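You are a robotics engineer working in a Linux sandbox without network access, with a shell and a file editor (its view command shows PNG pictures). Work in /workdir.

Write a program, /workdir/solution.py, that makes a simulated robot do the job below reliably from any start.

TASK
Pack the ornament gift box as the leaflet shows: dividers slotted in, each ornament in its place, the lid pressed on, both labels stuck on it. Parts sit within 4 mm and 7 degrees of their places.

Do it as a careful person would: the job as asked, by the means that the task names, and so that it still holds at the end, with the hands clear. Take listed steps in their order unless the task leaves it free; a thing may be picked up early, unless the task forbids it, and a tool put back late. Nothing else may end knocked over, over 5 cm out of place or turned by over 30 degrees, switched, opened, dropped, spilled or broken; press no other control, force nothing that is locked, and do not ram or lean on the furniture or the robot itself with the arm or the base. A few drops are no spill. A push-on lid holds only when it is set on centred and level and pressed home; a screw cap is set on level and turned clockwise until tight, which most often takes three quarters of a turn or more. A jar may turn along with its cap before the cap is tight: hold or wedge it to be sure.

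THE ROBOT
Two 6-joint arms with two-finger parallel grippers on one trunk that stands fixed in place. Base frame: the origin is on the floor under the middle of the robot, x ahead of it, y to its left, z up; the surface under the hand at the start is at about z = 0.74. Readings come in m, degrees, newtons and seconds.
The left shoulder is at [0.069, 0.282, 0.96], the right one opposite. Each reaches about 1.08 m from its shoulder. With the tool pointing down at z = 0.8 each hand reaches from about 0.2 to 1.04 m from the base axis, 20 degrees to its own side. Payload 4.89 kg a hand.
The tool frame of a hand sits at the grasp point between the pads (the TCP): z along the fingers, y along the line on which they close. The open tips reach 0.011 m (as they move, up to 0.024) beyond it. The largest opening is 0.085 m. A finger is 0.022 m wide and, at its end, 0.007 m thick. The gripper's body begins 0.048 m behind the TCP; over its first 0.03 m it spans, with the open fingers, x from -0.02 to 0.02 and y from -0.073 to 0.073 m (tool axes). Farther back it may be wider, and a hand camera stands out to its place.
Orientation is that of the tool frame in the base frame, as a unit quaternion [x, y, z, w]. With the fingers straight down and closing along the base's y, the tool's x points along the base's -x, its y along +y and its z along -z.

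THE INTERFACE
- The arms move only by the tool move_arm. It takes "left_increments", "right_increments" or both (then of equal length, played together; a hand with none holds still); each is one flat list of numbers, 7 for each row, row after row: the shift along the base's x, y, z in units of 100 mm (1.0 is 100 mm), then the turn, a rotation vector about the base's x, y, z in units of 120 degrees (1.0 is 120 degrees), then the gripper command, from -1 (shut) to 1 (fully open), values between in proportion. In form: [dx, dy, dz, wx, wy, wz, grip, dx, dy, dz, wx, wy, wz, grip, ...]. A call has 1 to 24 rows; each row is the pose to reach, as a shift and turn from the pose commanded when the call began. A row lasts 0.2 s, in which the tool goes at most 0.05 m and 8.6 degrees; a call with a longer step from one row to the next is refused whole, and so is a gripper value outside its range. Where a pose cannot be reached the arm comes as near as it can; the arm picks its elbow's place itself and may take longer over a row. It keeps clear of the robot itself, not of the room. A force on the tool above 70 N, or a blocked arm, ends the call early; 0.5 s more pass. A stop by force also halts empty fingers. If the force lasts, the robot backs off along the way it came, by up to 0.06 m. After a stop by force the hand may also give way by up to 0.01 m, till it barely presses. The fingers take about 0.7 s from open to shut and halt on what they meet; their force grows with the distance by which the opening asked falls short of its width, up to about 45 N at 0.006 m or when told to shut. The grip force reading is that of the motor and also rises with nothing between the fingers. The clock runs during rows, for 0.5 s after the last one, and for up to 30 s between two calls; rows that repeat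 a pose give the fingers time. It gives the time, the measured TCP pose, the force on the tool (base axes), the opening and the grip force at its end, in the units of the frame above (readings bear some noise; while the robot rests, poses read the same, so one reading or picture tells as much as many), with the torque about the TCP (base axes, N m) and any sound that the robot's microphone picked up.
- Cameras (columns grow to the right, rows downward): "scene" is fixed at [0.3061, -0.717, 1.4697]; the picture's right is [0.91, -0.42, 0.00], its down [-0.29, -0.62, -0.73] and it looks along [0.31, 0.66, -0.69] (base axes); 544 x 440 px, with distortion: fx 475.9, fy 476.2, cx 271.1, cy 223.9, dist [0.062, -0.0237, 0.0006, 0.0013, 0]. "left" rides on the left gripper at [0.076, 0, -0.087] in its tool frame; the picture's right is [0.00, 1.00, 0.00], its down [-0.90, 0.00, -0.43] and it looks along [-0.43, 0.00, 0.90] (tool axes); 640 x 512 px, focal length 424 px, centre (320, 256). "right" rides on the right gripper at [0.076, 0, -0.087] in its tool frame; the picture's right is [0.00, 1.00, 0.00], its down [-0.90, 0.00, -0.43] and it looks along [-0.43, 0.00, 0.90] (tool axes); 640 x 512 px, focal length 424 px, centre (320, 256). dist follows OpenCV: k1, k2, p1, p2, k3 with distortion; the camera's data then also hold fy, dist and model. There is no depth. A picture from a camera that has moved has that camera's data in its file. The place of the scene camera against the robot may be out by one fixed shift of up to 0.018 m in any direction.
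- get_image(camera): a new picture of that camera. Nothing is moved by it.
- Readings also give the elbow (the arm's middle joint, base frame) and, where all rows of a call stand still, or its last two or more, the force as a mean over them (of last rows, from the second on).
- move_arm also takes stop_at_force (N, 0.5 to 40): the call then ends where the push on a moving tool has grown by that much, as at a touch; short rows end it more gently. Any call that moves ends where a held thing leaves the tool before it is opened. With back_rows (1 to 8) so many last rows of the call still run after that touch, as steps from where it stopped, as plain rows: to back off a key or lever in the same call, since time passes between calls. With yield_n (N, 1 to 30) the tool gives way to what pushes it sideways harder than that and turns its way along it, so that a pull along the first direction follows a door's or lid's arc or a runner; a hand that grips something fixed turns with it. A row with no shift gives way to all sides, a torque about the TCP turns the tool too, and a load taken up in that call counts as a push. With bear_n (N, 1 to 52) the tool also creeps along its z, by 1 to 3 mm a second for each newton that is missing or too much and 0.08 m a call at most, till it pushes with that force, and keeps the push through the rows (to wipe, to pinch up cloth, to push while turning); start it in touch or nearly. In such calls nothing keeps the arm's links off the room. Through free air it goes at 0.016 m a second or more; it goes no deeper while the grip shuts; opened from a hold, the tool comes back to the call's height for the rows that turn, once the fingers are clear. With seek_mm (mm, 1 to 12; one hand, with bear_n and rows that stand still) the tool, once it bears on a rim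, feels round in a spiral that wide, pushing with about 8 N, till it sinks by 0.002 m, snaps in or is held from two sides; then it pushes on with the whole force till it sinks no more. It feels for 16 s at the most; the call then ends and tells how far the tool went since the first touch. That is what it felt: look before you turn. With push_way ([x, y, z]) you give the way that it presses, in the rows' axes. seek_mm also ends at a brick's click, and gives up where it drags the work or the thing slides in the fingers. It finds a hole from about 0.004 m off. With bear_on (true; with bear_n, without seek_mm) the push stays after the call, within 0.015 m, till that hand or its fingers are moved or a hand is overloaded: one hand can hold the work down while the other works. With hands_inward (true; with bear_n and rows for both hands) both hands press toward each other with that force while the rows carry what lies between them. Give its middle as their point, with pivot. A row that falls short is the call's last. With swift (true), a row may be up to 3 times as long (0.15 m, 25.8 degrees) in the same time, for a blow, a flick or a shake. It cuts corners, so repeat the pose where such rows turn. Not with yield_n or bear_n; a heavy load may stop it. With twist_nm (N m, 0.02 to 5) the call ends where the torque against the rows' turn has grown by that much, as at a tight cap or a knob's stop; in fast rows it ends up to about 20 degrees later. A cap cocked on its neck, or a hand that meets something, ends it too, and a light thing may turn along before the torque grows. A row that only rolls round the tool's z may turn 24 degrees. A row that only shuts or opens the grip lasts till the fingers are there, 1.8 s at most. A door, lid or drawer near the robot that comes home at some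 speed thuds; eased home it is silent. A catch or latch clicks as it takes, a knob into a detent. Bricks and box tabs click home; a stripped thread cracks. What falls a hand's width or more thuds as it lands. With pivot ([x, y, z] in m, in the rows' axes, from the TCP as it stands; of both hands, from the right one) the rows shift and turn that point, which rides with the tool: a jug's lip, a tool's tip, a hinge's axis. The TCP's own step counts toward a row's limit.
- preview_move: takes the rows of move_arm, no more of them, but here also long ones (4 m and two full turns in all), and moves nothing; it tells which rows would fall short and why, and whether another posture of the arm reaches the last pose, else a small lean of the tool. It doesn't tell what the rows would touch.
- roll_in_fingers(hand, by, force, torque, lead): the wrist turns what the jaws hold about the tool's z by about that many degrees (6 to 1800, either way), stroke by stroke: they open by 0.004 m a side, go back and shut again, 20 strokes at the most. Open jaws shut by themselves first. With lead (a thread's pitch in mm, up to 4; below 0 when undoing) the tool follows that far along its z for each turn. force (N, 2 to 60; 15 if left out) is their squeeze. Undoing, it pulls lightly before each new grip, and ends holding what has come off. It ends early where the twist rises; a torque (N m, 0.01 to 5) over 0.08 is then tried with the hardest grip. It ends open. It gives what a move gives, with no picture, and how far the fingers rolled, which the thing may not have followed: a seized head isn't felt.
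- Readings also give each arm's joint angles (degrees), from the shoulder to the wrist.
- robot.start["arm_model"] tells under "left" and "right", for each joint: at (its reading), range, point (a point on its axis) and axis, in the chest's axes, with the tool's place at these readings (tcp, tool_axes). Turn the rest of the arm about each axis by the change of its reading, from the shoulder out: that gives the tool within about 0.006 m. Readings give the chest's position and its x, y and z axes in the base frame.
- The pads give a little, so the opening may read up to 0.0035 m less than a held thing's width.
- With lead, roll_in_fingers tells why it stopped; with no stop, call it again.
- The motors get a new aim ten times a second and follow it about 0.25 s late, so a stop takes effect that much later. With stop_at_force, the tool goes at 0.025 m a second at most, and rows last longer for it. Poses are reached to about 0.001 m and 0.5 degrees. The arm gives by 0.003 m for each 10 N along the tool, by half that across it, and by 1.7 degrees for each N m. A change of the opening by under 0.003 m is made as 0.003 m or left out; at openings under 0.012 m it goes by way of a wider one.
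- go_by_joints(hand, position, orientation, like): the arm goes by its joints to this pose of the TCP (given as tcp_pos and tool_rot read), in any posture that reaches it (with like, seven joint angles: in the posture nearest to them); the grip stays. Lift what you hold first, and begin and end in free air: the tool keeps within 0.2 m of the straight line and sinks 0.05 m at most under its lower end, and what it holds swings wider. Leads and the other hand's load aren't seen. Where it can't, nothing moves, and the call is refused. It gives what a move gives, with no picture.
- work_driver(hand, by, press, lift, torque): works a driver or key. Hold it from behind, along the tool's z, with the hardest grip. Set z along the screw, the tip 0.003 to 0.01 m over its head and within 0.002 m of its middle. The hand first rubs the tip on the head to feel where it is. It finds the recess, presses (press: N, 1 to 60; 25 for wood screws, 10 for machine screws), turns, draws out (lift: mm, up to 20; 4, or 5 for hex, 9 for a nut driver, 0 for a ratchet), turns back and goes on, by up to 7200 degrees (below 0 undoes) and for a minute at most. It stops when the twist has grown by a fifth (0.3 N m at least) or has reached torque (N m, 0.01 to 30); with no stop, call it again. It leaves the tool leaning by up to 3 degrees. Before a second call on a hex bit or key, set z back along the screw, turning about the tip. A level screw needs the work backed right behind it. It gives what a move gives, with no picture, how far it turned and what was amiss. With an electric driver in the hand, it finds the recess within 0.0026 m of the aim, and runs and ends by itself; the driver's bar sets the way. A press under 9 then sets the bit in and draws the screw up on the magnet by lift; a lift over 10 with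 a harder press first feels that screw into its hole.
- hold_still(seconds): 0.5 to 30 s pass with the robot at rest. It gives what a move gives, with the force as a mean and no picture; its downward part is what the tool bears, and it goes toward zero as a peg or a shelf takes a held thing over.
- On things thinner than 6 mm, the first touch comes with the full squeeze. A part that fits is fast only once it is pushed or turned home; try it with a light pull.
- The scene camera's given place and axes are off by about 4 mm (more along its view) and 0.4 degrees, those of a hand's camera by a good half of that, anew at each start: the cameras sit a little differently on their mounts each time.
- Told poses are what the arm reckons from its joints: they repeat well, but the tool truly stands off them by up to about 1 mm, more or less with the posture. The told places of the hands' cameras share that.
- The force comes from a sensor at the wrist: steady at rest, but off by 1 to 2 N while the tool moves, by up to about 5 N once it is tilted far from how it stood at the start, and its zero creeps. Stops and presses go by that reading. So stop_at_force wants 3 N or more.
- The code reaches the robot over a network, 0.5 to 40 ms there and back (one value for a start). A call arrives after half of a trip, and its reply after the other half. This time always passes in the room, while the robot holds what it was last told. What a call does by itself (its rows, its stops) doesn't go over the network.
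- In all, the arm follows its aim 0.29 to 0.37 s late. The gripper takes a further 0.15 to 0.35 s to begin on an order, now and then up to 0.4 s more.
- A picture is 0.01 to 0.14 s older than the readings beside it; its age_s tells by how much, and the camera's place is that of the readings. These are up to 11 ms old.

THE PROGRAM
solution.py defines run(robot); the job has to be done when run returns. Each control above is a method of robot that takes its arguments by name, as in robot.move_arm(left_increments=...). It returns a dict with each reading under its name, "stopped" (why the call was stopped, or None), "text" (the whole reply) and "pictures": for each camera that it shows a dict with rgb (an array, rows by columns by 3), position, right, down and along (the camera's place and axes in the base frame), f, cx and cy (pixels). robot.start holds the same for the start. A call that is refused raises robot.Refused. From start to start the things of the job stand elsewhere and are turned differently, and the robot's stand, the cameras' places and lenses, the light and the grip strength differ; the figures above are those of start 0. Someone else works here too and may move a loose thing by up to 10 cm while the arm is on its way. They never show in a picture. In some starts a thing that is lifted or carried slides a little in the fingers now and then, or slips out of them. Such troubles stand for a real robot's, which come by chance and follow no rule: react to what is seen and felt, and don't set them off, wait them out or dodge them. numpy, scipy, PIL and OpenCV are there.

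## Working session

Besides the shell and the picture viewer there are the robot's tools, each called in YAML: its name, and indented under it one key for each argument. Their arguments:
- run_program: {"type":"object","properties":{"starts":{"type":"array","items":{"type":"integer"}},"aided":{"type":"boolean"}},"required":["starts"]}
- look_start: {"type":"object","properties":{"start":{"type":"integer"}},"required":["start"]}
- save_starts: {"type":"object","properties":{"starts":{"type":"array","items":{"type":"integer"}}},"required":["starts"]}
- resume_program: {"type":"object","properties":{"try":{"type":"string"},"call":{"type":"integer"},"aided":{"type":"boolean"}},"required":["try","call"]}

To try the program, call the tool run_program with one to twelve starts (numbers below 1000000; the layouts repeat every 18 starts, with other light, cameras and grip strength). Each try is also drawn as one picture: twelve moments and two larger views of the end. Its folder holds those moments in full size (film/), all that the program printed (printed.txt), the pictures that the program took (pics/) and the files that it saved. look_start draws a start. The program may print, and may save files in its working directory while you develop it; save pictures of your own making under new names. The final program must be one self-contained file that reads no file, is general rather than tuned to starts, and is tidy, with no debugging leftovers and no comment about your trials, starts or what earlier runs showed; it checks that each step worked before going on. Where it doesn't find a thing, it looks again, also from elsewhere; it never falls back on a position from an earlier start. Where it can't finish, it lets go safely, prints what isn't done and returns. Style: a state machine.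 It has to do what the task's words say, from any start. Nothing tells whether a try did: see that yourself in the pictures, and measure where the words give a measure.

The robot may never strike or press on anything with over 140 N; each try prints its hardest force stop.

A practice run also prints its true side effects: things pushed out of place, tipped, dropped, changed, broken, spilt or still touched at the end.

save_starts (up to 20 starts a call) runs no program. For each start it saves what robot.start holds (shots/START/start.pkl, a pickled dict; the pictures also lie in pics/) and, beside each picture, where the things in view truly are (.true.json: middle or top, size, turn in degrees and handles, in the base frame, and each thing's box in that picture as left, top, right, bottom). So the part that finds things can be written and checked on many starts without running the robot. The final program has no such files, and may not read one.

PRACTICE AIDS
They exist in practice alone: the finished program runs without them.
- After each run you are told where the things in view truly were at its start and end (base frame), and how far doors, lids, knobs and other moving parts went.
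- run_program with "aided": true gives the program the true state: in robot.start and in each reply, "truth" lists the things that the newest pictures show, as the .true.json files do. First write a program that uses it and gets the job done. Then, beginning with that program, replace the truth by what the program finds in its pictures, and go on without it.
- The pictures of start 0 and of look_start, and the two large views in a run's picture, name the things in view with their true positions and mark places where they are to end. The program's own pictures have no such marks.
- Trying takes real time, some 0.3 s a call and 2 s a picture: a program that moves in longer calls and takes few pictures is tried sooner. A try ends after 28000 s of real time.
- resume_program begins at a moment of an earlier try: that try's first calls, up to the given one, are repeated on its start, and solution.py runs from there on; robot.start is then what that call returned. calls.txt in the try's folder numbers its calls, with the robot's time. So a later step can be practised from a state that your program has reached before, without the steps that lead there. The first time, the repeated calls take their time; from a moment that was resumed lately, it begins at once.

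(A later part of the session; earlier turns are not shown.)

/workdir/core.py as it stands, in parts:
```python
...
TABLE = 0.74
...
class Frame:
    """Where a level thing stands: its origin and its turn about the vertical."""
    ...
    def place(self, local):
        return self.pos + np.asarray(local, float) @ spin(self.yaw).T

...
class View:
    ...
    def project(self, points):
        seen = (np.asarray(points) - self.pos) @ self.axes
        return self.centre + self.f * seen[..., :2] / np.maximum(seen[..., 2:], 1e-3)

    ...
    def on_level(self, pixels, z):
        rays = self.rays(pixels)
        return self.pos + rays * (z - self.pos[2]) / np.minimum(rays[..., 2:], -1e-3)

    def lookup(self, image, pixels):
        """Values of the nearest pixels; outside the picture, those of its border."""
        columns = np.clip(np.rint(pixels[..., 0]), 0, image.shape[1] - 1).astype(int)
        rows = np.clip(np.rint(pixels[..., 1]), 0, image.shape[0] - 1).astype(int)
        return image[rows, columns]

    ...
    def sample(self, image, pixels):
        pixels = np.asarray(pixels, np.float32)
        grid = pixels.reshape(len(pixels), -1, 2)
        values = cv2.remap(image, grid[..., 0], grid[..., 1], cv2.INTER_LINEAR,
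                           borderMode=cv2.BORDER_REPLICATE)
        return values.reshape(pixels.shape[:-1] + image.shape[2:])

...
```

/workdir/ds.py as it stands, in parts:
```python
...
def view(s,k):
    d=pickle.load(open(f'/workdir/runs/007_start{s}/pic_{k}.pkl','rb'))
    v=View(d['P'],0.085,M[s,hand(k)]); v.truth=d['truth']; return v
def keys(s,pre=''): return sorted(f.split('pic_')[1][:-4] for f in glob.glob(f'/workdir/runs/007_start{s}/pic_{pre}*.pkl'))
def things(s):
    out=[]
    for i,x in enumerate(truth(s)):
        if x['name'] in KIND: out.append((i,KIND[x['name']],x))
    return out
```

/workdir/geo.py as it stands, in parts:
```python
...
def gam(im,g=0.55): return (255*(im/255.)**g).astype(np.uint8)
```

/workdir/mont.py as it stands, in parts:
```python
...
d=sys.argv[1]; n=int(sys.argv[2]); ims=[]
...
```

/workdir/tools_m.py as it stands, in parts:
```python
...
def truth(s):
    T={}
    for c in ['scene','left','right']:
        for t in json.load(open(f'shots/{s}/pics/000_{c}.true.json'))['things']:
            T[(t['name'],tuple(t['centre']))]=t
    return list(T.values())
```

```bash
cd /workdir && cat dev.py ds.py viz.py t_lid.py t_col.py; ls
```

```text
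from core import *
import core, pickle
np.set_printoptions(precision=4,suppress=True,linewidth=200)
def T(robot,cam='scene',show=None):
    t=robot.get_image(camera=cam).get('truth') or []
    return t
def rel(t,F,names=None):
    for x in t:
        l=F.local(x['centre'])*1000
        if abs(l[0])<130 and abs(l[1])<100 and (names is None or any(n in x['name'] for n in names)):
            print('   %-20s %6.1f %6.1f z %.3f yaw %6.1f tilt %s'%(x['name'],l[0],l[1],x['centre'][2],wrap(x['yaw']-F.yaw),x['tilt']))
def extra(r): return {k:v for k,v in r.items() if not k.startswith(('left','right','chest','text','time','truth','pictures','stopped','arm_model'))} or ''
def st(a,msg=''):
    print(msg,'d',((a.actual.pos-a.pose.pos)*1000).round(1),'dyaw %.2f'%(a.actual.yaw-a.pose.yaw),'pos',a.actual.pos,'F',a.force,'w',a.opening,'gf',a.reading[a.name+'_grip_force'],a.reading['stopped'] or '',extra(a.reading))
def save(v,name): pickle.dump(v,open(f'view_{name}.pkl','wb'))
def calib(a,F):
    r=a.outward(F.pos); V=[]
    for yaw,h in ((r-80,0.19),(r-80,0.06),(r+80,0.06),(r+80,0.19)):
        p=Pose(F.pos+h*UP-heading(yaw)*0.03,yaw)
        a.go(p,rest=2); V.append(a.look()); st(a,'cal')
    fs=[fit_at_any_depth(v,TRAY_FINE,F) for v in V]
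    a.mount,F,e=calibrate(V,TRAY_FINE,[f[1] for f in fs])
    print('mount',a.mount,F,e,[round(f[0],2) for f in fs])
    return F
class Hold:
    def __init__(s,pose,pos,yaw):
        ax=spin(yaw); s.pos=(pose.pos-pos)@ax; s.axes=ax.T@pose.axes; s.yaw=pose.yaw-yaw
    def pose(s,pos,yaw,tip=(0,0,0)):
        ax=spin(yaw)@turn(tip)
        return pose_from(pos+ax@s.pos,ax@s.axes,yaw+s.yaw)
def near(a,pos,yaw,period=180):
    r=a.outward(pos); return r+wrap(yaw-r,period)
def get(t,name): return [x for x in t if name in x['name']]
def trayF(t):
    x=get(t,'kraft tray')[0]; return Frame(at_height(x['centre'],RIM),x['yaw'])
def ins(R,F,x,half,local,dyaw,off):
    c=np.array(x['centre']); yaw=near(R,c,x['yaw'])
    p=Pose(at_height(c+heading(yaw)*off,0.782-0.018+0.024),yaw)
    R.go(R.pose.at_height(0.9),p.at_height(0.9),p.raised(0.04),opening=0.018); R.go(p,step=0.02)
    R.grip(0); st(R,'grip'); H=Hold(R.actual,at_height(c,0.746),yaw)
    R.go(p.raised(0.03),step=0.01); R.go(p.at_height(0.87))
    goal=at_height(F.place(local),FLOOR); gy=near(R,goal,F.yaw+dyaw); a=heading(gy)
    tilt=np.degrees(0.006/half)
    q=lambda s,z,t: H.pose(at_height(goal+a*s,z),gy,(0,t,0))
    R.go(q(-0.005,0.83,tilt),q(-0.005,RIM+0.012,tilt))
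    print(R.touch(q(-0.005,RIM+0.002,tilt),5)); st(R,'end in')
    R.go(q(0.0022,RIM+0.002,tilt),step=0.003); st(R,'pushed')
    print(R.touch(q(0.0022,RIM-0.004,0),5)); st(R,'level')
    print(R.touch(q(0.0012,RIM-0.008,0),5))
    print(R.touch(q(0.0012,FLOOR-0.003,0),10)); st(R,'down'); print((R.actual.pos-q(0,FLOOR,0).pos)*1000)
    R.grip(0.012); R.go(R.pose.at_height(0.93)); R.grip(0.085); R.look()
def ball(L,F,x,local,dyaw,w,below,cz=None,release=0.004,look=True):
    c=np.array(x['centre'],float)
    if cz: c[2]+=cz
    goal=at_height(F.place([*local,0]),FLOOR+w/2); gy=near(L,goal,F.yaw+dyaw)
    yaw=near(L,c,gy)
    p=Pose(c+UP*(tip_reach(w)-below),yaw)
    L.go(L.pose.at_height(0.9),p.at_height(0.9),p.raised(0.04),opening=w+0.02); L.go(p,step=0.02)
    L.grip(w-0.003); st(L,'grip '+x['name'])
    L.go(p.raised(0.03),step=0.01); L.go(p.at_height(0.87))
    q=Pose(goal+UP*(tip_reach(w)-below),gy)
    L.go(q.at_height(0.87),q.raised(0.04))
    hit=L.touch(q,4); print('hit',hit,'left mm',((L.actual.pos-q.pos)*1000).round(1),L.force)
    if hit: L.go(L.pose.raised(0.002))
    L.grip(L.opening+release); st(L,'open')
    if look: L.look()
    L.go(L.pose.raised(0.02),step=0.01);L.go(L.pose.at_height(0.9))
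def watch(robot,F,names,times=(0.5,2,5,10,20)):
    for s in times:
        robot.hold_still(seconds=s); print(' +',s); rel(T(robot,'left'),F,names)
def ball2(L,F,x,local,dyaw,w,drop,cz=0,squeeze=0.003,lean=0,below=0.003,slow=False):
    c=np.array(x['centre'],float); c[2]+=cz
    goal=at_height(F.place([*local,0]),FLOOR+w/2); gy=near(L,goal,F.yaw+dyaw)
    yaw=near(L,c,gy)
    p=Pose(c,yaw,heading(yaw)*lean); p=p.shifted(-p.axes[:,2]*(tip_reach(w)-below))
    L.go(L.pose.at_height(0.9),p.at_height(0.9),p.shifted(-0.04*p.axes[:,2]),opening=w+0.02); L.go(p,step=0.02)
    L.grip(w-squeeze); st(L,'grip '+x['name'])
    L.go(p.raised(0.03),step=0.01); L.go(p.at_height(0.87))
    q=Pose(goal+UP*(tip_reach(w)-below+drop),gy)
    L.go(q.at_height(0.87),q.raised(0.02)); L.go(q,step=0.005,rest=2)
    if slow:
        for o in np.arange(w-squeeze+0.003,w+0.005,0.003): L.grip(o)
    else: L.grip(w+0.004)
    st(L,'open')
def carry(L,c,yaw,goal,gyaw,w,squeeze,tool_yaw,lean,below,drop=0,release=0.001,along=0.0,pick_lean=None,spy=None):
    """c,yaw: object; tool_yaw relative to the object; lean: in object frame"""
    ty=min((tool_yaw,tool_yaw+180),key=lambda t:max(abs(wrap(gyaw+t-L.outward(goal))),abs(wrap(yaw+t-L.outward(c)))))
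    def mk(pos,y,lean):
        r=L.outward(pos); p=Pose(pos+heading(y)*along,r+wrap(y+ty-r),spin(y)@np.array(lean,float)); return p.shifted(-p.axes[:,2]*(tip_reach(w)-below))
    p=mk(c,yaw,lean if pick_lean is None else pick_lean); q=mk(goal,gyaw,lean).raised(drop)
    if abs(p.yaw-L.outward(c))>150: print('yaw!',p.yaw)
    b=lambda p,d: p.shifted(-d*p.axes[:,2])
    L.go(L.pose.at_height(0.9),b(p,.04).at_height(0.9),b(p,.04),opening=w+0.015); L.go(p,step=0.02)
    L.grip(w-squeeze); st(L,'grip')
    L.go(p.raised(0.03),step=0.01); L.go(p.at_height(0.87))
    L.go(q.at_height(0.86),b(q,.035)); L.go(q,step=0.005,rest=2); st(L,'down')
    if spy: spy()
    L.grip(w+release); st(L,'open')
    if spy: spy()
    L.go(b(q,.035),step=0.005); L.go(Pose(at_height(q.pos,0.88),q.yaw))
def look_tray(L,F):
    s,F2=home_in([L.look()],TRAY_FINE,F,0.008,3); return F2
def show(robot,L,F,names=None):
    t=T(robot,'left'); rel(t,F,names or ['yarn','cone','bauble','kraft','sprig','cinn']); return t
def push(L,F,x,y0,y1,tipz,opening=0.0):
    """pushing face goes from y0 to y1 (mm, tray frame)"""
    s=np.sign(y1-y0); off=-0.013*s if opening==0 else s*opening/2
    def P(y): 
        pos=at_height(F.place([x*MM,y*MM+off,0]),FLOOR+tipz*MM+tip_reach(opening)); return Pose(pos,L.pose.yaw+wrap(F.yaw-L.pose.yaw,180))
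    L.go(P(y0).at_height(0.86),opening=opening); L.grip(opening); L.go(P(y0),step=0.015); st(L,'push0'); L.go(P(y1),step=0.001); st(L,'push1')
    L.go(P(y1-s*1.0),P(y1-s*1.0).at_height(0.86),step=0.015)
def bow(v,z=0.78):
    m=((v.smooth[...,0]>1.8*v.smooth[...,1])&(v.smooth[...,0]>25)).astype(np.uint8); m=cv2.morphologyEx(m,cv2.MORPH_CLOSE,np.ones((7,7),np.uint8))
    cs=cv2.findContours(m,cv2.RETR_EXTERNAL,cv2.CHAIN_APPROX_NONE)[0]; c=max(cs,key=cv2.contourArea)[:,0]
    (x,y),r=cv2.minEnclosingCircle((v.on_level(c,z)[:,:2]*1000).astype(np.float32)); print('bow',x,y,r); return np.array([x*MM,y*MM,z])
def block(v):
    s=v.smooth; m=((s[...,1]>1.2*s[...,2])&(s[...,1]>0.95*s[...,0])&(s[...,1]>90)).astype(np.uint8)
    n,lab,stt,_=cv2.connectedComponentsWithStats(m); k=1+stt[1:,4].argmax()
    px=np.argwhere(lab==k)[:,::-1]; p=v.on_level(px,0.78)
    (x,y),(w,h),a=cv2.minAreaRect((p[:,:2]*1000).astype(np.float32))
    if w>h: a+=90; w,h=h,w
    f=Frame(np.array([x*MM,y*MM,.78]),a)
    if f.local(p.mean(0))[0]<0: f.yaw+=180
    f.yaw=wrap(f.yaw); return f,w,h
def tippose(tip,yaw,lean,side=90,opening=0.0):
    p=Pose(np.array(tip,float),yaw+side,heading(yaw)*lean); return p.shifted(-p.axes[:,2]*0.024)
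def back(p,d): return p.shifted(-d*p.axes[:,2])
def preview(a,poses,**kw):
    rows=[]; start=a.pose
    for pose in poses:
        change = Rotation.from_matrix(pose.axes @ start.axes.T).as_rotvec(degrees=True)
        rows += [*(pose.pos - start.pos) / 0.1, *change / 120, np.clip(a.asked / 0.0425 - 1, -1, 1)]
    return a.robot.preview_move(**{a.name + "_increments": [float(v) for v in rows]})
import pickle,glob,functools
from core import *
from geo import lp,gam
from tools_m import truth
M=pickle.load(open('/workdir/mounts.pkl','rb'))
KIND={'red bauble':'red','gold bauble':'gold','red yarn ball':'yarn','gilded pine cone':'cone','berry sprig':'sprig','cinnamon bundle':'cinnamon'}
def hand(k): return 'left' if k[0] in 'LO' or k.startswith('left') else 'right'
@functools.lru_cache(None)
def view(s,k):
    d=pickle.load(open(f'/workdir/runs/007_start{s}/pic_{k}.pkl','rb'))
    v=View(d['P'],0.085,M[s,hand(k)]); v.truth=d['truth']; return v
def keys(s,pre=''): return sorted(f.split('pic_')[1][:-4] for f in glob.glob(f'/workdir/runs/007_start{s}/pic_{pre}*.pkl'))
def things(s):
    out=[]
    for i,x in enumerate(truth(s)):
        if x['name'] in KIND: out.append((i,KIND[x['name']],x))
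    return out
from core import *
from geo import lp,gam
def overlay(v,O,f,measure=None,sc=1.5):
    measure=measure or measure_edges
    m=measure(v,O,f); e=misfit(v,O,f,m)
    im=np.clip(cv2.resize(gam(v.rgb[:,:,::-1],0.7)*(0.6+0.4*v.clear[...,None]),None,fx=sc,fy=sc,interpolation=cv2.INTER_CUBIC),0,255).astype(np.uint8)
    px,_,_,seen=O.in_view(v,f.pos,f.yaw)
    for p in px[seen]: cv2.circle(im,tuple(((p+.5)*sc-.5).round().astype(int)),1,(255,0,0),-1)
    for p,x in zip(m[1],e): cv2.circle(im,tuple(((p+.5)*sc-.5).round().astype(int)),1,(0,255,0) if abs(x)<.8 else (0,0,255),-1)
    return im
def sheet(ims,n,f='tmp/a.png'):
    ims=list(ims)
    while len(ims)%n: ims.append(ims[0]*0)
    cv2.imwrite(f,np.vstack([np.hstack(ims[i:i+n]) for i in range(0,len(ims),n)]))
import pickle,time
from dev import *
from viz import *
M=pickle.load(open('mounts.pkl','rb'))
ims=[]
LID=lambda a,b:Lines([Edge(p,q,LIGHTER) for p,q,_ in sides(a,b,0)])
for s in (0,1,2,3,4,6,7,8):
    V=[View(lp(f'runs/007_start{s}/pic_B{k}.pkl'),0.085,M[s,'right']) for k in (0,1)]
    c=bow(V[1]); O=LID(.1135,.0835); t=time.time()
    sc,f=search_outline(V[1:],O,at_height(c,0.77)+corners(span(.002,.001),span(.002,.001),(0,)),span(90,.5),0.001)
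    sc2,f=home_in(V,O,f,0.003,1); g,f=fit_outline(V,O,f,True); t=time.time()-t
    found=[measure_edges(v,O,f) for v in V]
    r=least_squares(lambda x:np.concatenate([((v.project(f.moved(x[:4]).place(O.points[m[0]]*[1+x[4]/113.5,1+x[5]/83.5,1]))-m[1])*m[2]).sum(1) for v,m in zip(V,found)]),np.zeros(6),loss='soft_l1',f_scale=.3)
    print(s,round(sc,2),round(sc2,2),round(g,2),f,'bow',f.local(c)*1000,r.x.round(2),'t',round(t,1),[fit_outline([v],O,f)[1].yaw.round(2) for v in V])
    ims.append(overlay(V[0],O,f,sc=1))
sheet(ims[:6],3)
from ds import *
im=np.zeros((900,1800,3),np.uint8)+255
col={'red':(0,0,255),'gold':(0,200,255),'yarn':(255,0,255),'cone':(0,0,0),'sprig':(0,160,0),'cinnamon':(0,80,160),'table':(255,100,0),'kraft':(150,150,150)}
rng=np.random.default_rng(0)
pts=[]
for s in range(9):
    v=view(s,'L1'); c=np.log(v.smooth[v.clear]+4); g=np.median(c-c[:,1:2],0); print(s,g.round(2),np.median(v.smooth[v.clear],0).round())
    for i,k,x in things(s):
        if f'O{i}' not in keys(s): continue
        v=view(s,f'O{i}'); c=np.array(x['centre'])
        p=v.project(c+rng.uniform(-.008,.008,(150,3))); a=np.log(v.lookup(v.smooth,p)+4)-g
        pts+=[(k,b) for b in a]
    t=truth(s)[0]; v=view(s,'leftT0'); F=Frame(at_height(t['centre'],RIM),t['yaw'])
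    p=v.project(F.place(rng.uniform(-1,1,(600,3))*[.105,.075,0])); ok=v.lookup(v.clear,p); pts+=[('kraft',b) for b in np.log(v.lookup(v.smooth,p[ok])+4)-g]
    v=view(s,'R1'); v=view(s,'L1'); p=v.project(np.array([.35,.3,.74])+rng.uniform(-1,1,(300,3))*[.04,.15,0]); ok=v.lookup(v.clear,p); pts+=[('table',b) for b in np.log(v.lookup(v.smooth,p[ok])+4)-g]
for j in rng.permutation(len(pts)):
    k,a=pts[j]; u,w=a[0]-a[1],a[2]-a[1]
    cv2.circle(im,(int(250+300*u),int(200-300*w)),1,col[k],-1)
    cv2.circle(im,(int(900+200+300*(a.max()-a.min())),int(880-200*(a.max()-2))),1,col[k],-1)
for u in np.arange(-.5,2.1,.25): cv2.putText(im,'%.2f'%u,(int(235+300*u),890),0,.4,(0,0,0)); cv2.line(im,(int(250+300*u),0),(int(250+300*u),875),(220,220,220))
for w in np.arange(-2,.6,.25): cv2.putText(im,'%.2f'%w,(5,int(200-300*w)),0,.4,(0,0,0)); cv2.line(im,(50,int(200-300*w)),(900,int(200-300*w)),(220,220,220))
for u in np.arange(0,2.1,.25): cv2.putText(im,'%.2f'%u,(int(1085+300*u),890),0,.4,(0,0,0))
for w in np.arange(2.5,5.6,.5): cv2.putText(im,'%.0f'%np.exp(w),(1000,int(880-200*(w-2))),0,.4,(0,0,0))
cv2.imwrite('tmp/a.png',im)
__pycache__
base_lib.py
build.sh
core.py
dev.py
ds.py
geo.py
mont.py
mounts.pkl
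pics
runs
shots
solution.py
src
start0
t_cal.py
t_cal2.py
t_col.py
t_lab.py
t_lid.py
t_orn.py
tmp
tools_m.py
viz.py
vr.py
vw.py
vz.py
```

```bash
cd /workdir && cat tools_m.py geo.py t_orn.py t_lab.py mont.py vr.py; cat shots/0/pics/*scene*.true.json | head -c 2500; ls shots/0 shots/0/pics; ls runs/007_start0
```

```text
import pickle, numpy as np, cv2, json
def load(s): return pickle.load(open(f'shots/{s}/start.pkl','rb'))
def truth(s):
    T={}
    for c in ['scene','left','right']:
        for t in json.load(open(f'shots/{s}/pics/000_{c}.true.json'))['things']:
            T[(t['name'],tuple(t['centre']))]=t
    return list(T.values())
import numpy as np, cv2, pickle
def ray(P,u,v):
    d=P['along']+P['right']*(u-P['cx'])/P['f']+P['down']*(v-P['cy'])/P['f']
    return d/np.linalg.norm(d)
def tri(obs):
    A=np.zeros((3,3));b=np.zeros(3)
    for P,u,v in obs:
        d=ray(P,u,v);M=np.eye(3)-np.outer(d,d);A+=M;b+=M@P['position']
    return np.linalg.solve(A,b)
def proj(P,X):
    X=np.asarray(X)-P['position']
    z=X@P['along']
    return np.stack([P['cx']+P['f']*(X@P['right'])/z,P['cy']+P['f']*(X@P['down'])/z],-1)
def onz(P,u,v,z):
    d=ray(P,u,v);return P['position']+d*(z-P['position'][2])/d[2]
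def rect(P,o,ex,ey,w,h,res):
    U,V=np.meshgrid(np.arange(w)*res,np.arange(h)*res)
    X=o+U[...,None]*ex+V[...,None]*ey
    m=proj(P,X).astype(np.float32)
    return cv2.remap(P['rgb'],m[...,0],m[...,1],cv2.INTER_CUBIC)
def lp(f): return pickle.load(open(f,'rb'))['P']
def grid(o,sc,x0,y0,step=10,sy=-1):
    # o: image, sc px/mm, (x0,y0): mm at the top-left
    o=np.ascontiguousarray(o); h,w=o.shape[:2]; ov=o.copy()
    for x in range(-500,500,step):
        u=int(round((x-x0)*sc))
        if 0<=u<w: cv2.line(ov,(u,0),(u,h),(255,160,0),1); cv2.putText(o,str(x),(u-10,12),0,0.35,(0,255,255),1); cv2.putText(ov,str(x),(u-10,12),0,0.35,(0,255,255),1)
    for y in range(-500,500,step):
        v=int(round((y-y0)*sc*sy))
        if 0<=v<h: cv2.line(ov,(0,v),(w,v),(255,160,0),1); cv2.putText(o,str(y),(0,v),0,0.35,(0,255,255),1); cv2.putText(ov,str(y),(0,v),0,0.35,(0,255,255),1)
    return cv2.addWeighted(o,0.6,ov,0.4,0)
def gam(im,g=0.55): return (255*(im/255.)**g).astype(np.uint8)
import sys,pickle,glob
from core import *
from geo import gam,grid
M=pickle.load(open('mounts.pkl','rb'))
name=sys.argv[1]; half=float(sys.argv[2]); ims=[]
for s in range(9):
    for f in sorted(glob.glob(f'runs/007_start{s}/pic_O*.pkl')):
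        d=pickle.load(open(f,'rb')); k=int(f.split('_O')[1][:-4])
        from tools_m import truth
        x=truth(s)[k]
        if name not in x['name']: continue
        xs=[y for y in d['truth'] if y['name']==x['name']]
        if xs: x=min(xs,key=lambda y:length(np.subtract(y['centre'],x['centre'])))
        v=View(d['P'],0.085,M.get((s,'left'),np.zeros(6)))
        F=Frame(np.array(x['centre']),x['yaw'])
        n=300; g=np.linspace(-half,half,n); U,V=np.meshgrid(g,-g)
        im=v.sample(v.rgb,v.project(F.place(np.stack([U,V,0*U],-1))))
        im=gam(im.clip(0,255).astype(np.uint8)[...,::-1],0.7).copy()
        cv2.drawMarker(im,(n//2,n//2),(0,255,255),0,10)
        c=F.local(v.pos)
        cv2.putText(im,f"s{s} y{x['yaw']:.0f} t{x['tilt']} z{x['centre'][2]} c{c[0]*100:.0f},{c[1]*100:.0f},{c[2]*100:.0f}",(2,12),0,0.42,(0,255,255),1); ims.append(im)
ims=ims[:int(sys.argv[3]) if len(sys.argv)>3 else 15]
while len(ims)%5: ims.append(ims[0]*0)
cv2.imwrite('tmp/a.png',np.vstack([np.hstack(ims[i:i+5]) for i in range(0,len(ims),5)]))
import pickle,time
from dev import *
from viz import *
M=pickle.load(open('mounts.pkl','rb'))
def block(v):
    s=v.smooth; m=((s[...,1]>1.2*s[...,2])&(s[...,1]>0.95*s[...,0])&(s[...,1]>90)).astype(np.uint8)
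    n,lab,stt,_=cv2.connectedComponentsWithStats(m); k=1+stt[1:,4].argmax()
    px=np.argwhere(lab==k)[:,::-1]; p=v.on_level(px,0.78)
    (x,y),(w,h),a=cv2.minAreaRect((p[:,:2]*1000).astype(np.float32))
    if w>h: a+=90; w,h=h,w
    f=Frame(np.array([x*MM,y*MM,.78]),a)
    if f.local(p.mean(0))[0]<0: f.yaw+=180
    f.yaw=wrap(f.yaw); return f,w,h
if __name__=='__main__':
  ims=[]
  for s in range(9):
    V=[View(lp(f'runs/007_start{s}/pic_K{k}.pkl'),0.085,M[s,'right']) for k in (0,1)]
    for v in V: print(s,*block(v))
    f=block(V[1])[0]
    g=np.stack(np.meshgrid(np.arange(-60,40,.25),np.arange(70,-70,-.25)),-1)*MM; g=np.dstack([g,g[...,0]*0])
    im=V[1].sample(V[1].rgb,V[1].project(f.place(g)))[...,::-1].clip(0,255).astype(np.uint8).copy()
    for x in range(-60,40,10): cv2.line(im,((x+60)*4,0),((x+60)*4,8 if x else 20),(0,0,255))
    for y in range(-70,70,10): cv2.line(im,(0,(70-y)*4),(8 if y else 20,(70-y)*4),(0,0,255))
    ims.append(im)
  sheet(ims[:8],4)
import sys
from geo import *
# mont.py dir cols name1 name2 ...  (pickles) -> tmp/a.png
d=sys.argv[1]; n=int(sys.argv[2]); ims=[]
for k in sys.argv[3:]:
    if k.endswith('.png'): im=cv2.imread(f'{d}/{k}')
    else: im=lp(f'{d}/pic_{k}.pkl')['rgb'][::-1,::-1,::-1]
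    im=cv2.resize(gam(im,0.75),(640,512)); cv2.putText(im,k,(5,500),0,0.6,(0,255,255),1); ims.append(im)
while len(ims)%n: ims.append(ims[0]*0)
cv2.imwrite('tmp/a.png',np.vstack([np.hstack(ims[i:i+n]) for i in range(0,len(ims),n)]))
import sys,pickle
from viz import *
# vr.py run cols x y z yaw halfx halfy names : rectified at a level
d=sys.argv[1]; n=int(sys.argv[2]); x,y,z,yaw,hx,hy=map(float,sys.argv[3:9]); ims=[]; F=Frame(np.array([x,y,z]),yaw); sc=480/(2*hx)
for k in sys.argv[9:]:
    v=pickle.load(open(f'runs/{d}/view_{k}.pkl','rb'))
    g=np.stack(np.meshgrid(np.arange(-hx,hx,1/sc),np.arange(hy,-hy,-1/sc)),-1)*MM; g=np.dstack([g,g[...,0]*0])
    im=gam(v.sample(v.rgb,v.project(F.place(g)))[...,::-1].clip(0,255).astype(np.uint8),.75).astype(np.uint8).copy()
    for a in range(-int(hx//10)*10,int(hx),10):
        for b in range(-int(hy//10)*10,int(hy),10): cv2.circle(im,(int((a+hx)*sc),int((hy-b)*sc)),1 if a or b else 3,(0,255,0),-1)
    cv2.putText(im,k,(5,20),0,0.6,(0,255,255),1); ims.append(im)
sheet(ims,n)
{"time_s": 0.0, "things": [{"name": "large kraft tray", "centre": [0.674, -0.017, 0.762], "size": [0.224, 0.164, 0.044], "yaw": -93.0, "tilt": 0, "foot_top_z": [0.74, 0.784], "box": [239, 165, 347, 260]}, {"name": "long divider", "centre": [0.795, -0.017, 0.764], "size": [0.216, 0.003, 0.036], "yaw": -89.0, "tilt": 0, "foot_top_z": [0.746, 0.782], "box": [312, 162, 364, 228]}, {"name": "short divider", "centre": [0.829, -0.016, 0.764], "size": [0.156, 0.003, 0.036], "yaw": -89.0, "tilt": 0, "foot_top_z": [0.746, 0.782], "box": [330, 165, 369, 215]}, {"name": "short divider", "centre": [0.863, -0.015, 0.764], "size": [0.156, 0.003, 0.036], "yaw": -89.0, "tilt": 0, "foot_top_z": [0.746, 0.782], "box": [342, 161, 382, 210]}, {"name": "red bauble", "centre": [0.613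, 0.172, 0.764], "size": [0.035, 0.035, 0.04], "yaw": 70.0, "tilt": 0, "foot_top_z": [0.744, 0.784], "box": [227, 163, 241, 177]}, {"name": "red bauble", "centre": [0.479, 0.311, 0.76], "size": [0.035, 0.035, 0.04], "yaw": 46.0, "tilt": 0, "foot_top_z": [0.74, 0.78], "box": [159, 148, 173, 163]}, {"name": "gold bauble", "centre": [0.717, 0.26, 0.764], "size": [0.035, 0.035, 0.04], "yaw": -2.0, "tilt": 0, "foot_top_z": [0.744, 0.784], "box": [251, 136, 255, 148]}, {"name": "gold bauble", "centre": [0.827, 0.187, 0.764], "size": [0.035, 0.035, 0.04], "yaw": -169.0, "tilt": 0, "foot_top_z": [0.744, 0.784], "box": [301, 138, 315, 152]}, {"name": "red yarn ball", "centre": [0.83, 0.093, 0.756], "size": [0.034, 0.034, 0.034], "yaw": 101.0, "tilt": 137, "foot_top_z": [0.729, 0.783], "box": [319, 160, 332, 173]}, {"name": "red yarn ball", "centre": [0.407, 0.286, 0.756], "size": [0.034, 0.034, 0.034], "yaw": -175.0, "tilt": 16, "foot_top_z": [0.733, 0.779], "box": [133, 162, 148, 176]}, {"name": "gilded pine cone", "centre": [0.731, 0.325, 0.759], "size": [0.032, 0.032, 0.038], "yaw": -180.0, "tilt": 90, "foot_top_z": [0.738, 0.78], "box": [248, 124, 255, 136]}, {"name": "gilded pine cone", "centre": [0.732, 0.205, 0.759], "size": [0.032, 0.032, 0.038], "yaw": 0.0, "tilt": 90, "foot_top_z": [0.738, 0.78], "box": [265, 144, 277, 157]}, {"name": "berry sprig", "centre": [0.717, 0.413, 0.757], "size": [0.032, 0.102, 0.029], "yaw": 57.0, "tilt": 4, "foot_top_z": [0.739, 0.774], "box": [219, 110, 249, 122]}, {"name": "cinnamon bundle", "centre": [0.845, 0.329, 0.756], "size": [0.1, 0.028, 0.024], "yaw": -90.0, "tilt": 0, "foot_top_z": [0.744, 0.768], "box": [278, 108, 302, 133]}, {"name": "berry sprig", "centre":shots/0:
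pics
start.pkl

shots/0/pics:
000_left.json
000_left.png
000_left.true.json
000_right.json
000_right.png
000_right.true.json
000_scene.json
000_scene.png
000_scene.true.json
calls.txt
film
film.png
pic_B0.pkl
pic_B1.pkl
pic_D0.pkl
pic_D1.pkl
pic_K0.pkl
pic_K1.pkl
pic_L1.pkl
pic_L2.pkl
pic_O10.pkl
pic_O11.pkl
pic_O12.pkl
pic_O13.pkl
pic_O14.pkl
pic_O15.pkl
pic_O4.pkl
pic_O5.pkl
pic_O6.pkl
pic_O7.pkl
pic_O8.pkl
pic_O9.pkl
pic_R1.pkl
pic_R2.pkl
pic_R3.pkl
pic_leftT0.pkl
pic_leftT1.pkl
pic_leftT2.pkl
pic_leftT3.pkl
pic_rightT0.pkl
pic_rightT1.pkl
pic_rightT2.pkl
pic_rightT3.pkl
pics
printed.txt
solution.py
```

View /workdir/start0/pics/000_scene.png

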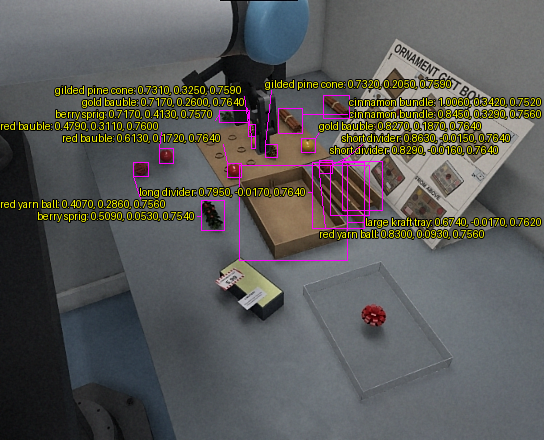

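```bash
cd /workdir && python mont.py runs/007_start4 3 L1 L2 R1 R2 R3 D0 && python - <<'E'
from tools_m import *
import numpy as np
np.set_printoptions(precision=3,suppress=True)
for s in range(18):
    T=truth(s)
    t=[x for x in T if 'kraft tray' in x['name']][0]; d=[x for x in T if 'long div' in x['name']]
    print(s,'tray',t['centre'][:2],t['yaw'],'div',d and (d[0]['centre'][:2],d[0]['yaw']),'|',' '.join('%s(%.2f,%.2f)'%(x['name'].split()[-1][:3],*x['centre'][:2]) for x in T if x['name'].split()[-1] in('bauble','ball','cone','sprig','bundle')))
E
```

```text
0 tray [0.674, -0.017] -93.0 div ([0.795, -0.017], -89.0) | bau(0.61,0.17) bau(0.48,0.31) bau(0.72,0.26) bau(0.83,0.19) bal(0.83,0.09) bal(0.41,0.29) con(0.73,0.33) con(0.73,0.20) spr(0.72,0.41) bun(0.84,0.33) spr(0.51,0.05) bun(1.01,0.34)
1 tray [0.718, -0.04] -91.0 div ([0.84, -0.054], -100.0) | bau(0.58,0.42) bau(0.57,0.10) bau(0.46,0.29) bau(0.68,0.18) bal(0.59,-0.07) bal(0.57,0.21) con(0.77,0.32) con(0.77,0.20) spr(0.86,0.28) bun(0.90,0.15) spr(1.01,0.29) bun(0.81,0.46)
2 tray [0.46, 0.019] 175.0 div ([0.673, -0.016], -73.0) | bau(0.40,0.30) bau(0.65,0.49) bau(0.34,0.16) bau(0.51,0.21) bal(0.73,0.39) bal(0.72,0.46) con(0.62,0.37) con(0.62,0.25) spr(0.81,0.30) bun(0.44,0.45) spr(0.68,0.25) bun(0.74,0.19)
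3 tray [0.437, -0.062] 95.0 div ([0.659, -0.07], -90.0) | bau(0.38,0.15) bau(0.60,0.03) bau(0.73,0.05) bau(0.74,0.16) bal(0.43,0.34) bal(0.72,0.25) con(0.62,0.32) con(0.62,0.20) spr(0.65,0.41) bun(0.79,0.40) spr(0.52,0.39) bun(0.88,0.25)
4 tray [0.58, -0.016] -130.0 div ([0.894, -0.064], -90.0) | bau(0.55,0.29) bau(0.73,0.20) bau(0.78,0.00) bau(0.81,0.10) bal(0.56,0.19) bal(0.73,0.39) con(0.81,0.37) con(0.81,0.25) spr(0.64,0.40) bun(1.12,0.33) spr(1.03,0.25) bun(0.91,0.18)
5 tray [0.637, -0.036] 127.0 div ([0.893, -0.009], -87.0) | bau(0.56,0.32) bau(0.64,0.25) bau(0.69,0.14) bau(0.81,0.12) bal(0.70,0.41) bal(0.80,0.25) con(0.82,0.32) con(0.82,0.20) spr(1.03,0.33) bun(0.79,0.46) spr(0.82,-0.09) bun(0.92,0.28)
6 tray [0.63, -0.041] -10.0 div ([0.838, -0.016], -90.0) | bau(0.57,0.38) bau(0.66,0.10) bau(0.71,0.23) bau(0.50,0.18) bal(0.76,0.09) bal(0.56,0.27) con(0.77,0.32) con(0.77,0.20) spr(0.86,0.46) bun(0.84,0.33) spr(0.83,0.20) bun(0.99,0.29)
7 tray [0.67, 0.025] -90.0 div ([0.794, 0.014], -95.0) | bau(0.49,0.40) bau(0.66,0.25) bau(0.41,0.15) bau(0.64,0.19) bal(0.82,0.36) bal(0.83,0.43) con(0.72,0.37) con(0.72,0.25) spr(0.53,0.07) bun(0.74,0.51) spr(0.82,0.24) bun(0.99,0.30)
8 tray [0.662, -0.011] 5.0 div ([0.829, -0.058], -79.0) | bau(0.99,0.30) bau(0.75,0.42) bau(0.46,0.21) bau(0.59,0.23) bal(0.89,0.12) bal(0.49,0.34) con(0.77,0.32) con(0.77,0.20) spr(0.83,0.32) bun(1.00,0.39) spr(0.57,0.43) bun(0.92,0.21)
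9 tray [0.579, -0.052] 3.0 div ([0.774, -0.123], -108.0) | bau(0.59,0.37) bau(0.85,0.43) bau(0.62,0.15) bau(0.50,0.17) bal(0.75,0.09) bal(0.59,0.17) con(0.72,0.32) con(0.72,0.20) spr(0.91,0.32) bun(0.79,0.32) spr(0.78,0.20) bun(0.84,0.20)
10 tray [0.525, -0.004] 124.0 div ([0.814, 0.046], -111.0) | bau(0.51,0.18) bau(0.74,-0.01) bau(0.91,0.21) bau(0.73,0.13) bal(0.85,0.23) bal(1.01,0.40) con(0.77,0.37) con(0.77,0.25) spr(0.78,0.46) bun(0.62,0.43) spr(1.00,0.33) bun(0.93,0.47)
11 tray [0.426, -0.063] 175.0 div ([0.667, -0.069], -70.0) | bau(0.41,0.11) bau(0.53,0.16) bau(0.51,0.45) bau(0.35,0.32) bal(0.53,0.07) bal(0.35,0.17) con(0.62,0.32) con(0.62,0.20) spr(0.68,0.32) bun(0.76,0.30) spr(0.62,0.07) bun(0.74,0.16)
12 tray [0.553, -0.073] 82.0 div ([0.753, -0.077], -57.0) | bau(0.80,0.22) bau(0.66,0.16) bau(0.49,0.35) bau(0.69,0.10) bal(0.63,0.08) bal(0.51,0.09) con(0.72,0.32) con(0.72,0.20) spr(0.82,0.44) bun(0.93,0.23) spr(0.81,0.14) bun(0.95,0.32)
13 tray [0.621, 0.005] 77.0 div ([0.78, 0.03], -106.0) | bau(0.66,0.48) bau(0.48,0.22) bau(0.72,0.18) bau(0.74,0.47) bal(0.57,0.52) bal(0.64,0.34) con(0.77,0.42) con(0.77,0.30) spr(0.61,0.18) bun(0.95,0.47) spr(0.87,0.27) bun(0.98,0.36)
14 tray [0.606, -0.061] 110.0 div ([0.848, -0.025], -90.0) | bau(0.42,0.11) bau(0.69,0.17) bau(0.89,0.09) bau(0.64,0.14) bal(0.64,0.44) bal(0.53,0.14) con(0.78,0.32) con(0.78,0.20) spr(0.50,0.32) bun(0.93,0.36) spr(0.79,0.10) bun(0.89,0.22)
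15 tray [0.439, -0.077] -38.0 div ([0.659, -0.115], -108.0) | bau(0.83,0.32) bau(0.72,0.25) bau(0.64,0.08) bau(0.47,0.14) bal(0.42,0.12) bal(0.49,0.36) con(0.62,0.32) con(0.62,0.20) spr(0.68,0.40) bun(0.83,0.26) spr(0.30,0.27) bun(0.68,0.15)
16 tray [0.394, 0.053] -7.0 div ([0.697, 0.093], -89.0) | bau(0.53,0.47) bau(0.60,0.20) bau(0.62,0.51) bau(0.41,0.40) bal(0.38,0.52) bal(0.41,0.26) con(0.63,0.43) con(0.63,0.31) spr(0.61,0.05) bun(0.76,0.52) spr(0.74,0.34) bun(0.88,0.40)
17 tray [0.579, -0.003] 167.0 div ([0.848, -0.025], -90.0) | bau(0.56,0.33) bau(0.78,-0.11) bau(0.71,0.33) bau(0.79,0.45) bal(0.60,0.26) bal(0.51,0.15) con(0.77,0.32) con(0.77,0.20) spr(0.76,-0.01) bun(0.88,0.30) spr(0.87,0.20) bun(1.01,0.27)
```

View /workdir/tmp/a.png

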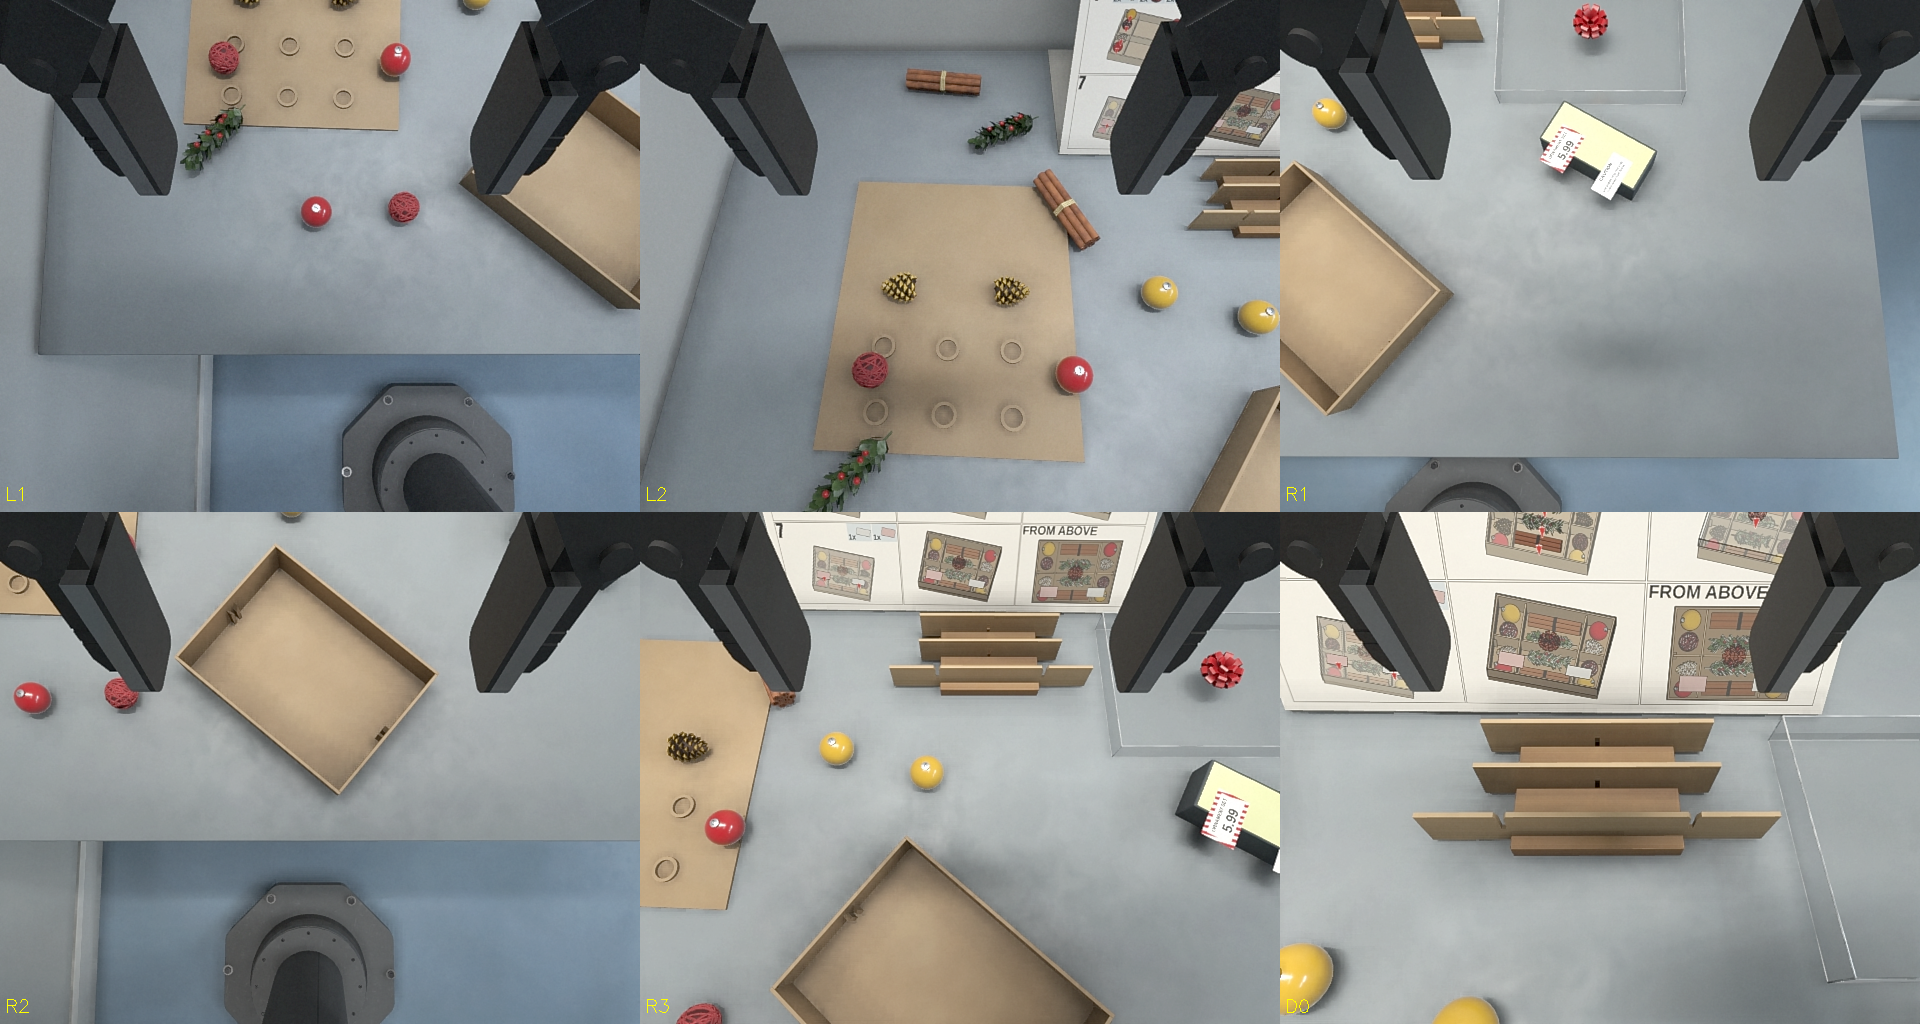

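```bash
cd /workdir
cat > t_m1.py <<'E'
from ds import *
import sys
def grey(views):
    L=[]
    for v in views:
        px=np.argwhere(v.clear[::4,::4])[:,::-1]*4; p=v.on_level(px,TABLE)
        ok=(p[:,0]>.33)&(p[:,0]<.95)&(np.abs(p[:,1])<.55)
        L.append(np.log(v.lookup(v.smooth,px[ok])+4))
    L=np.vstack(L); c=L[:,2]-L[:,0]; top=np.percentile(c,85)
    return np.median(L[np.abs(c-top)<.08],0)
@functools.lru_cache(None)
def G(s,h): return grey([view(s,k) for k in (('L1','L2') if h=='left' else ('R1','R2','R3'))])
def feats(v,g):
    l=np.log(v.smooth+4)-g; u=l[...,0]-l[...,1]; w=l[...,2]-l[...,1]
    return u,w,u+.8*w,l.max(-1)
if __name__=='__main__':
    for s in range(9): print(s,np.exp(G(s,'left')).round(),np.exp(G(s,'right')).round())
    rows=[]
    for s in (0,2,3,5,7,8):
        a=[];b=[]
        seen=set()
        for i,k,x in things(s)[::-1]:
            if k in seen or f'O{i}' not in keys(s): continue
            seen.add(k); v=view(s,f'O{i}'); u,w,r,li=feats(v,G(s,'left'))
            half=.06 if k in('sprig','cinnamon') else .03
            F=Frame(np.array(x['centre']),x['yaw']+(90 if k in('cone','sprig') else 0))
            U,V=np.meshgrid(np.arange(-half,half,.0004),np.arange(.026,-.026,-.0004)); px=v.project(F.place(np.stack([U,V,0*U],-1)))
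            a.append((k,gam(v.sample(v.rgb,px)[...,::-1].clip(0,255),.7)))
            R=v.sample(r,px); Li=v.sample(li,px)
            m=np.zeros(R.shape+(3,),np.uint8)+200; m[Li<-1.0]=(0,0,0); m[R>.12]=(0,128,255); m[R>.6]=(0,0,255); m[R<-.15]=(0,255,255); m[(R<-.15)&(Li<-.6)]=(0,140,0)
            b.append((k,m))
        if len(a)<6: continue
        rows+= [np.hstack([m for k,m in sorted(a,key=lambda t:t[0])]),np.hstack([m for k,m in sorted(b,key=lambda t:t[0])])]
    n=min(r.shape[1] for r in rows); cv2.imwrite('tmp/a.png',np.vstack([r[:,:n] for r in rows]))
E
python t_m1.py
```

```text
0 [ 90.  96. 102.] [104. 112. 118.]
1 [109. 120. 136.] [105. 115. 129.]
2 [101. 109. 112.] [134. 144. 149.]
3 [ 94. 100. 101.] [130. 142. 145.]
4 [125. 135. 143.] [144. 151. 152.]
5 [101. 112. 122.] [104. 112. 119.]
6 [ 95. 105. 113.] [103. 114. 121.]
7 [118. 117. 118.] [111. 129. 143.]
8 [106. 110. 117.] [128. 133. 140.]
```

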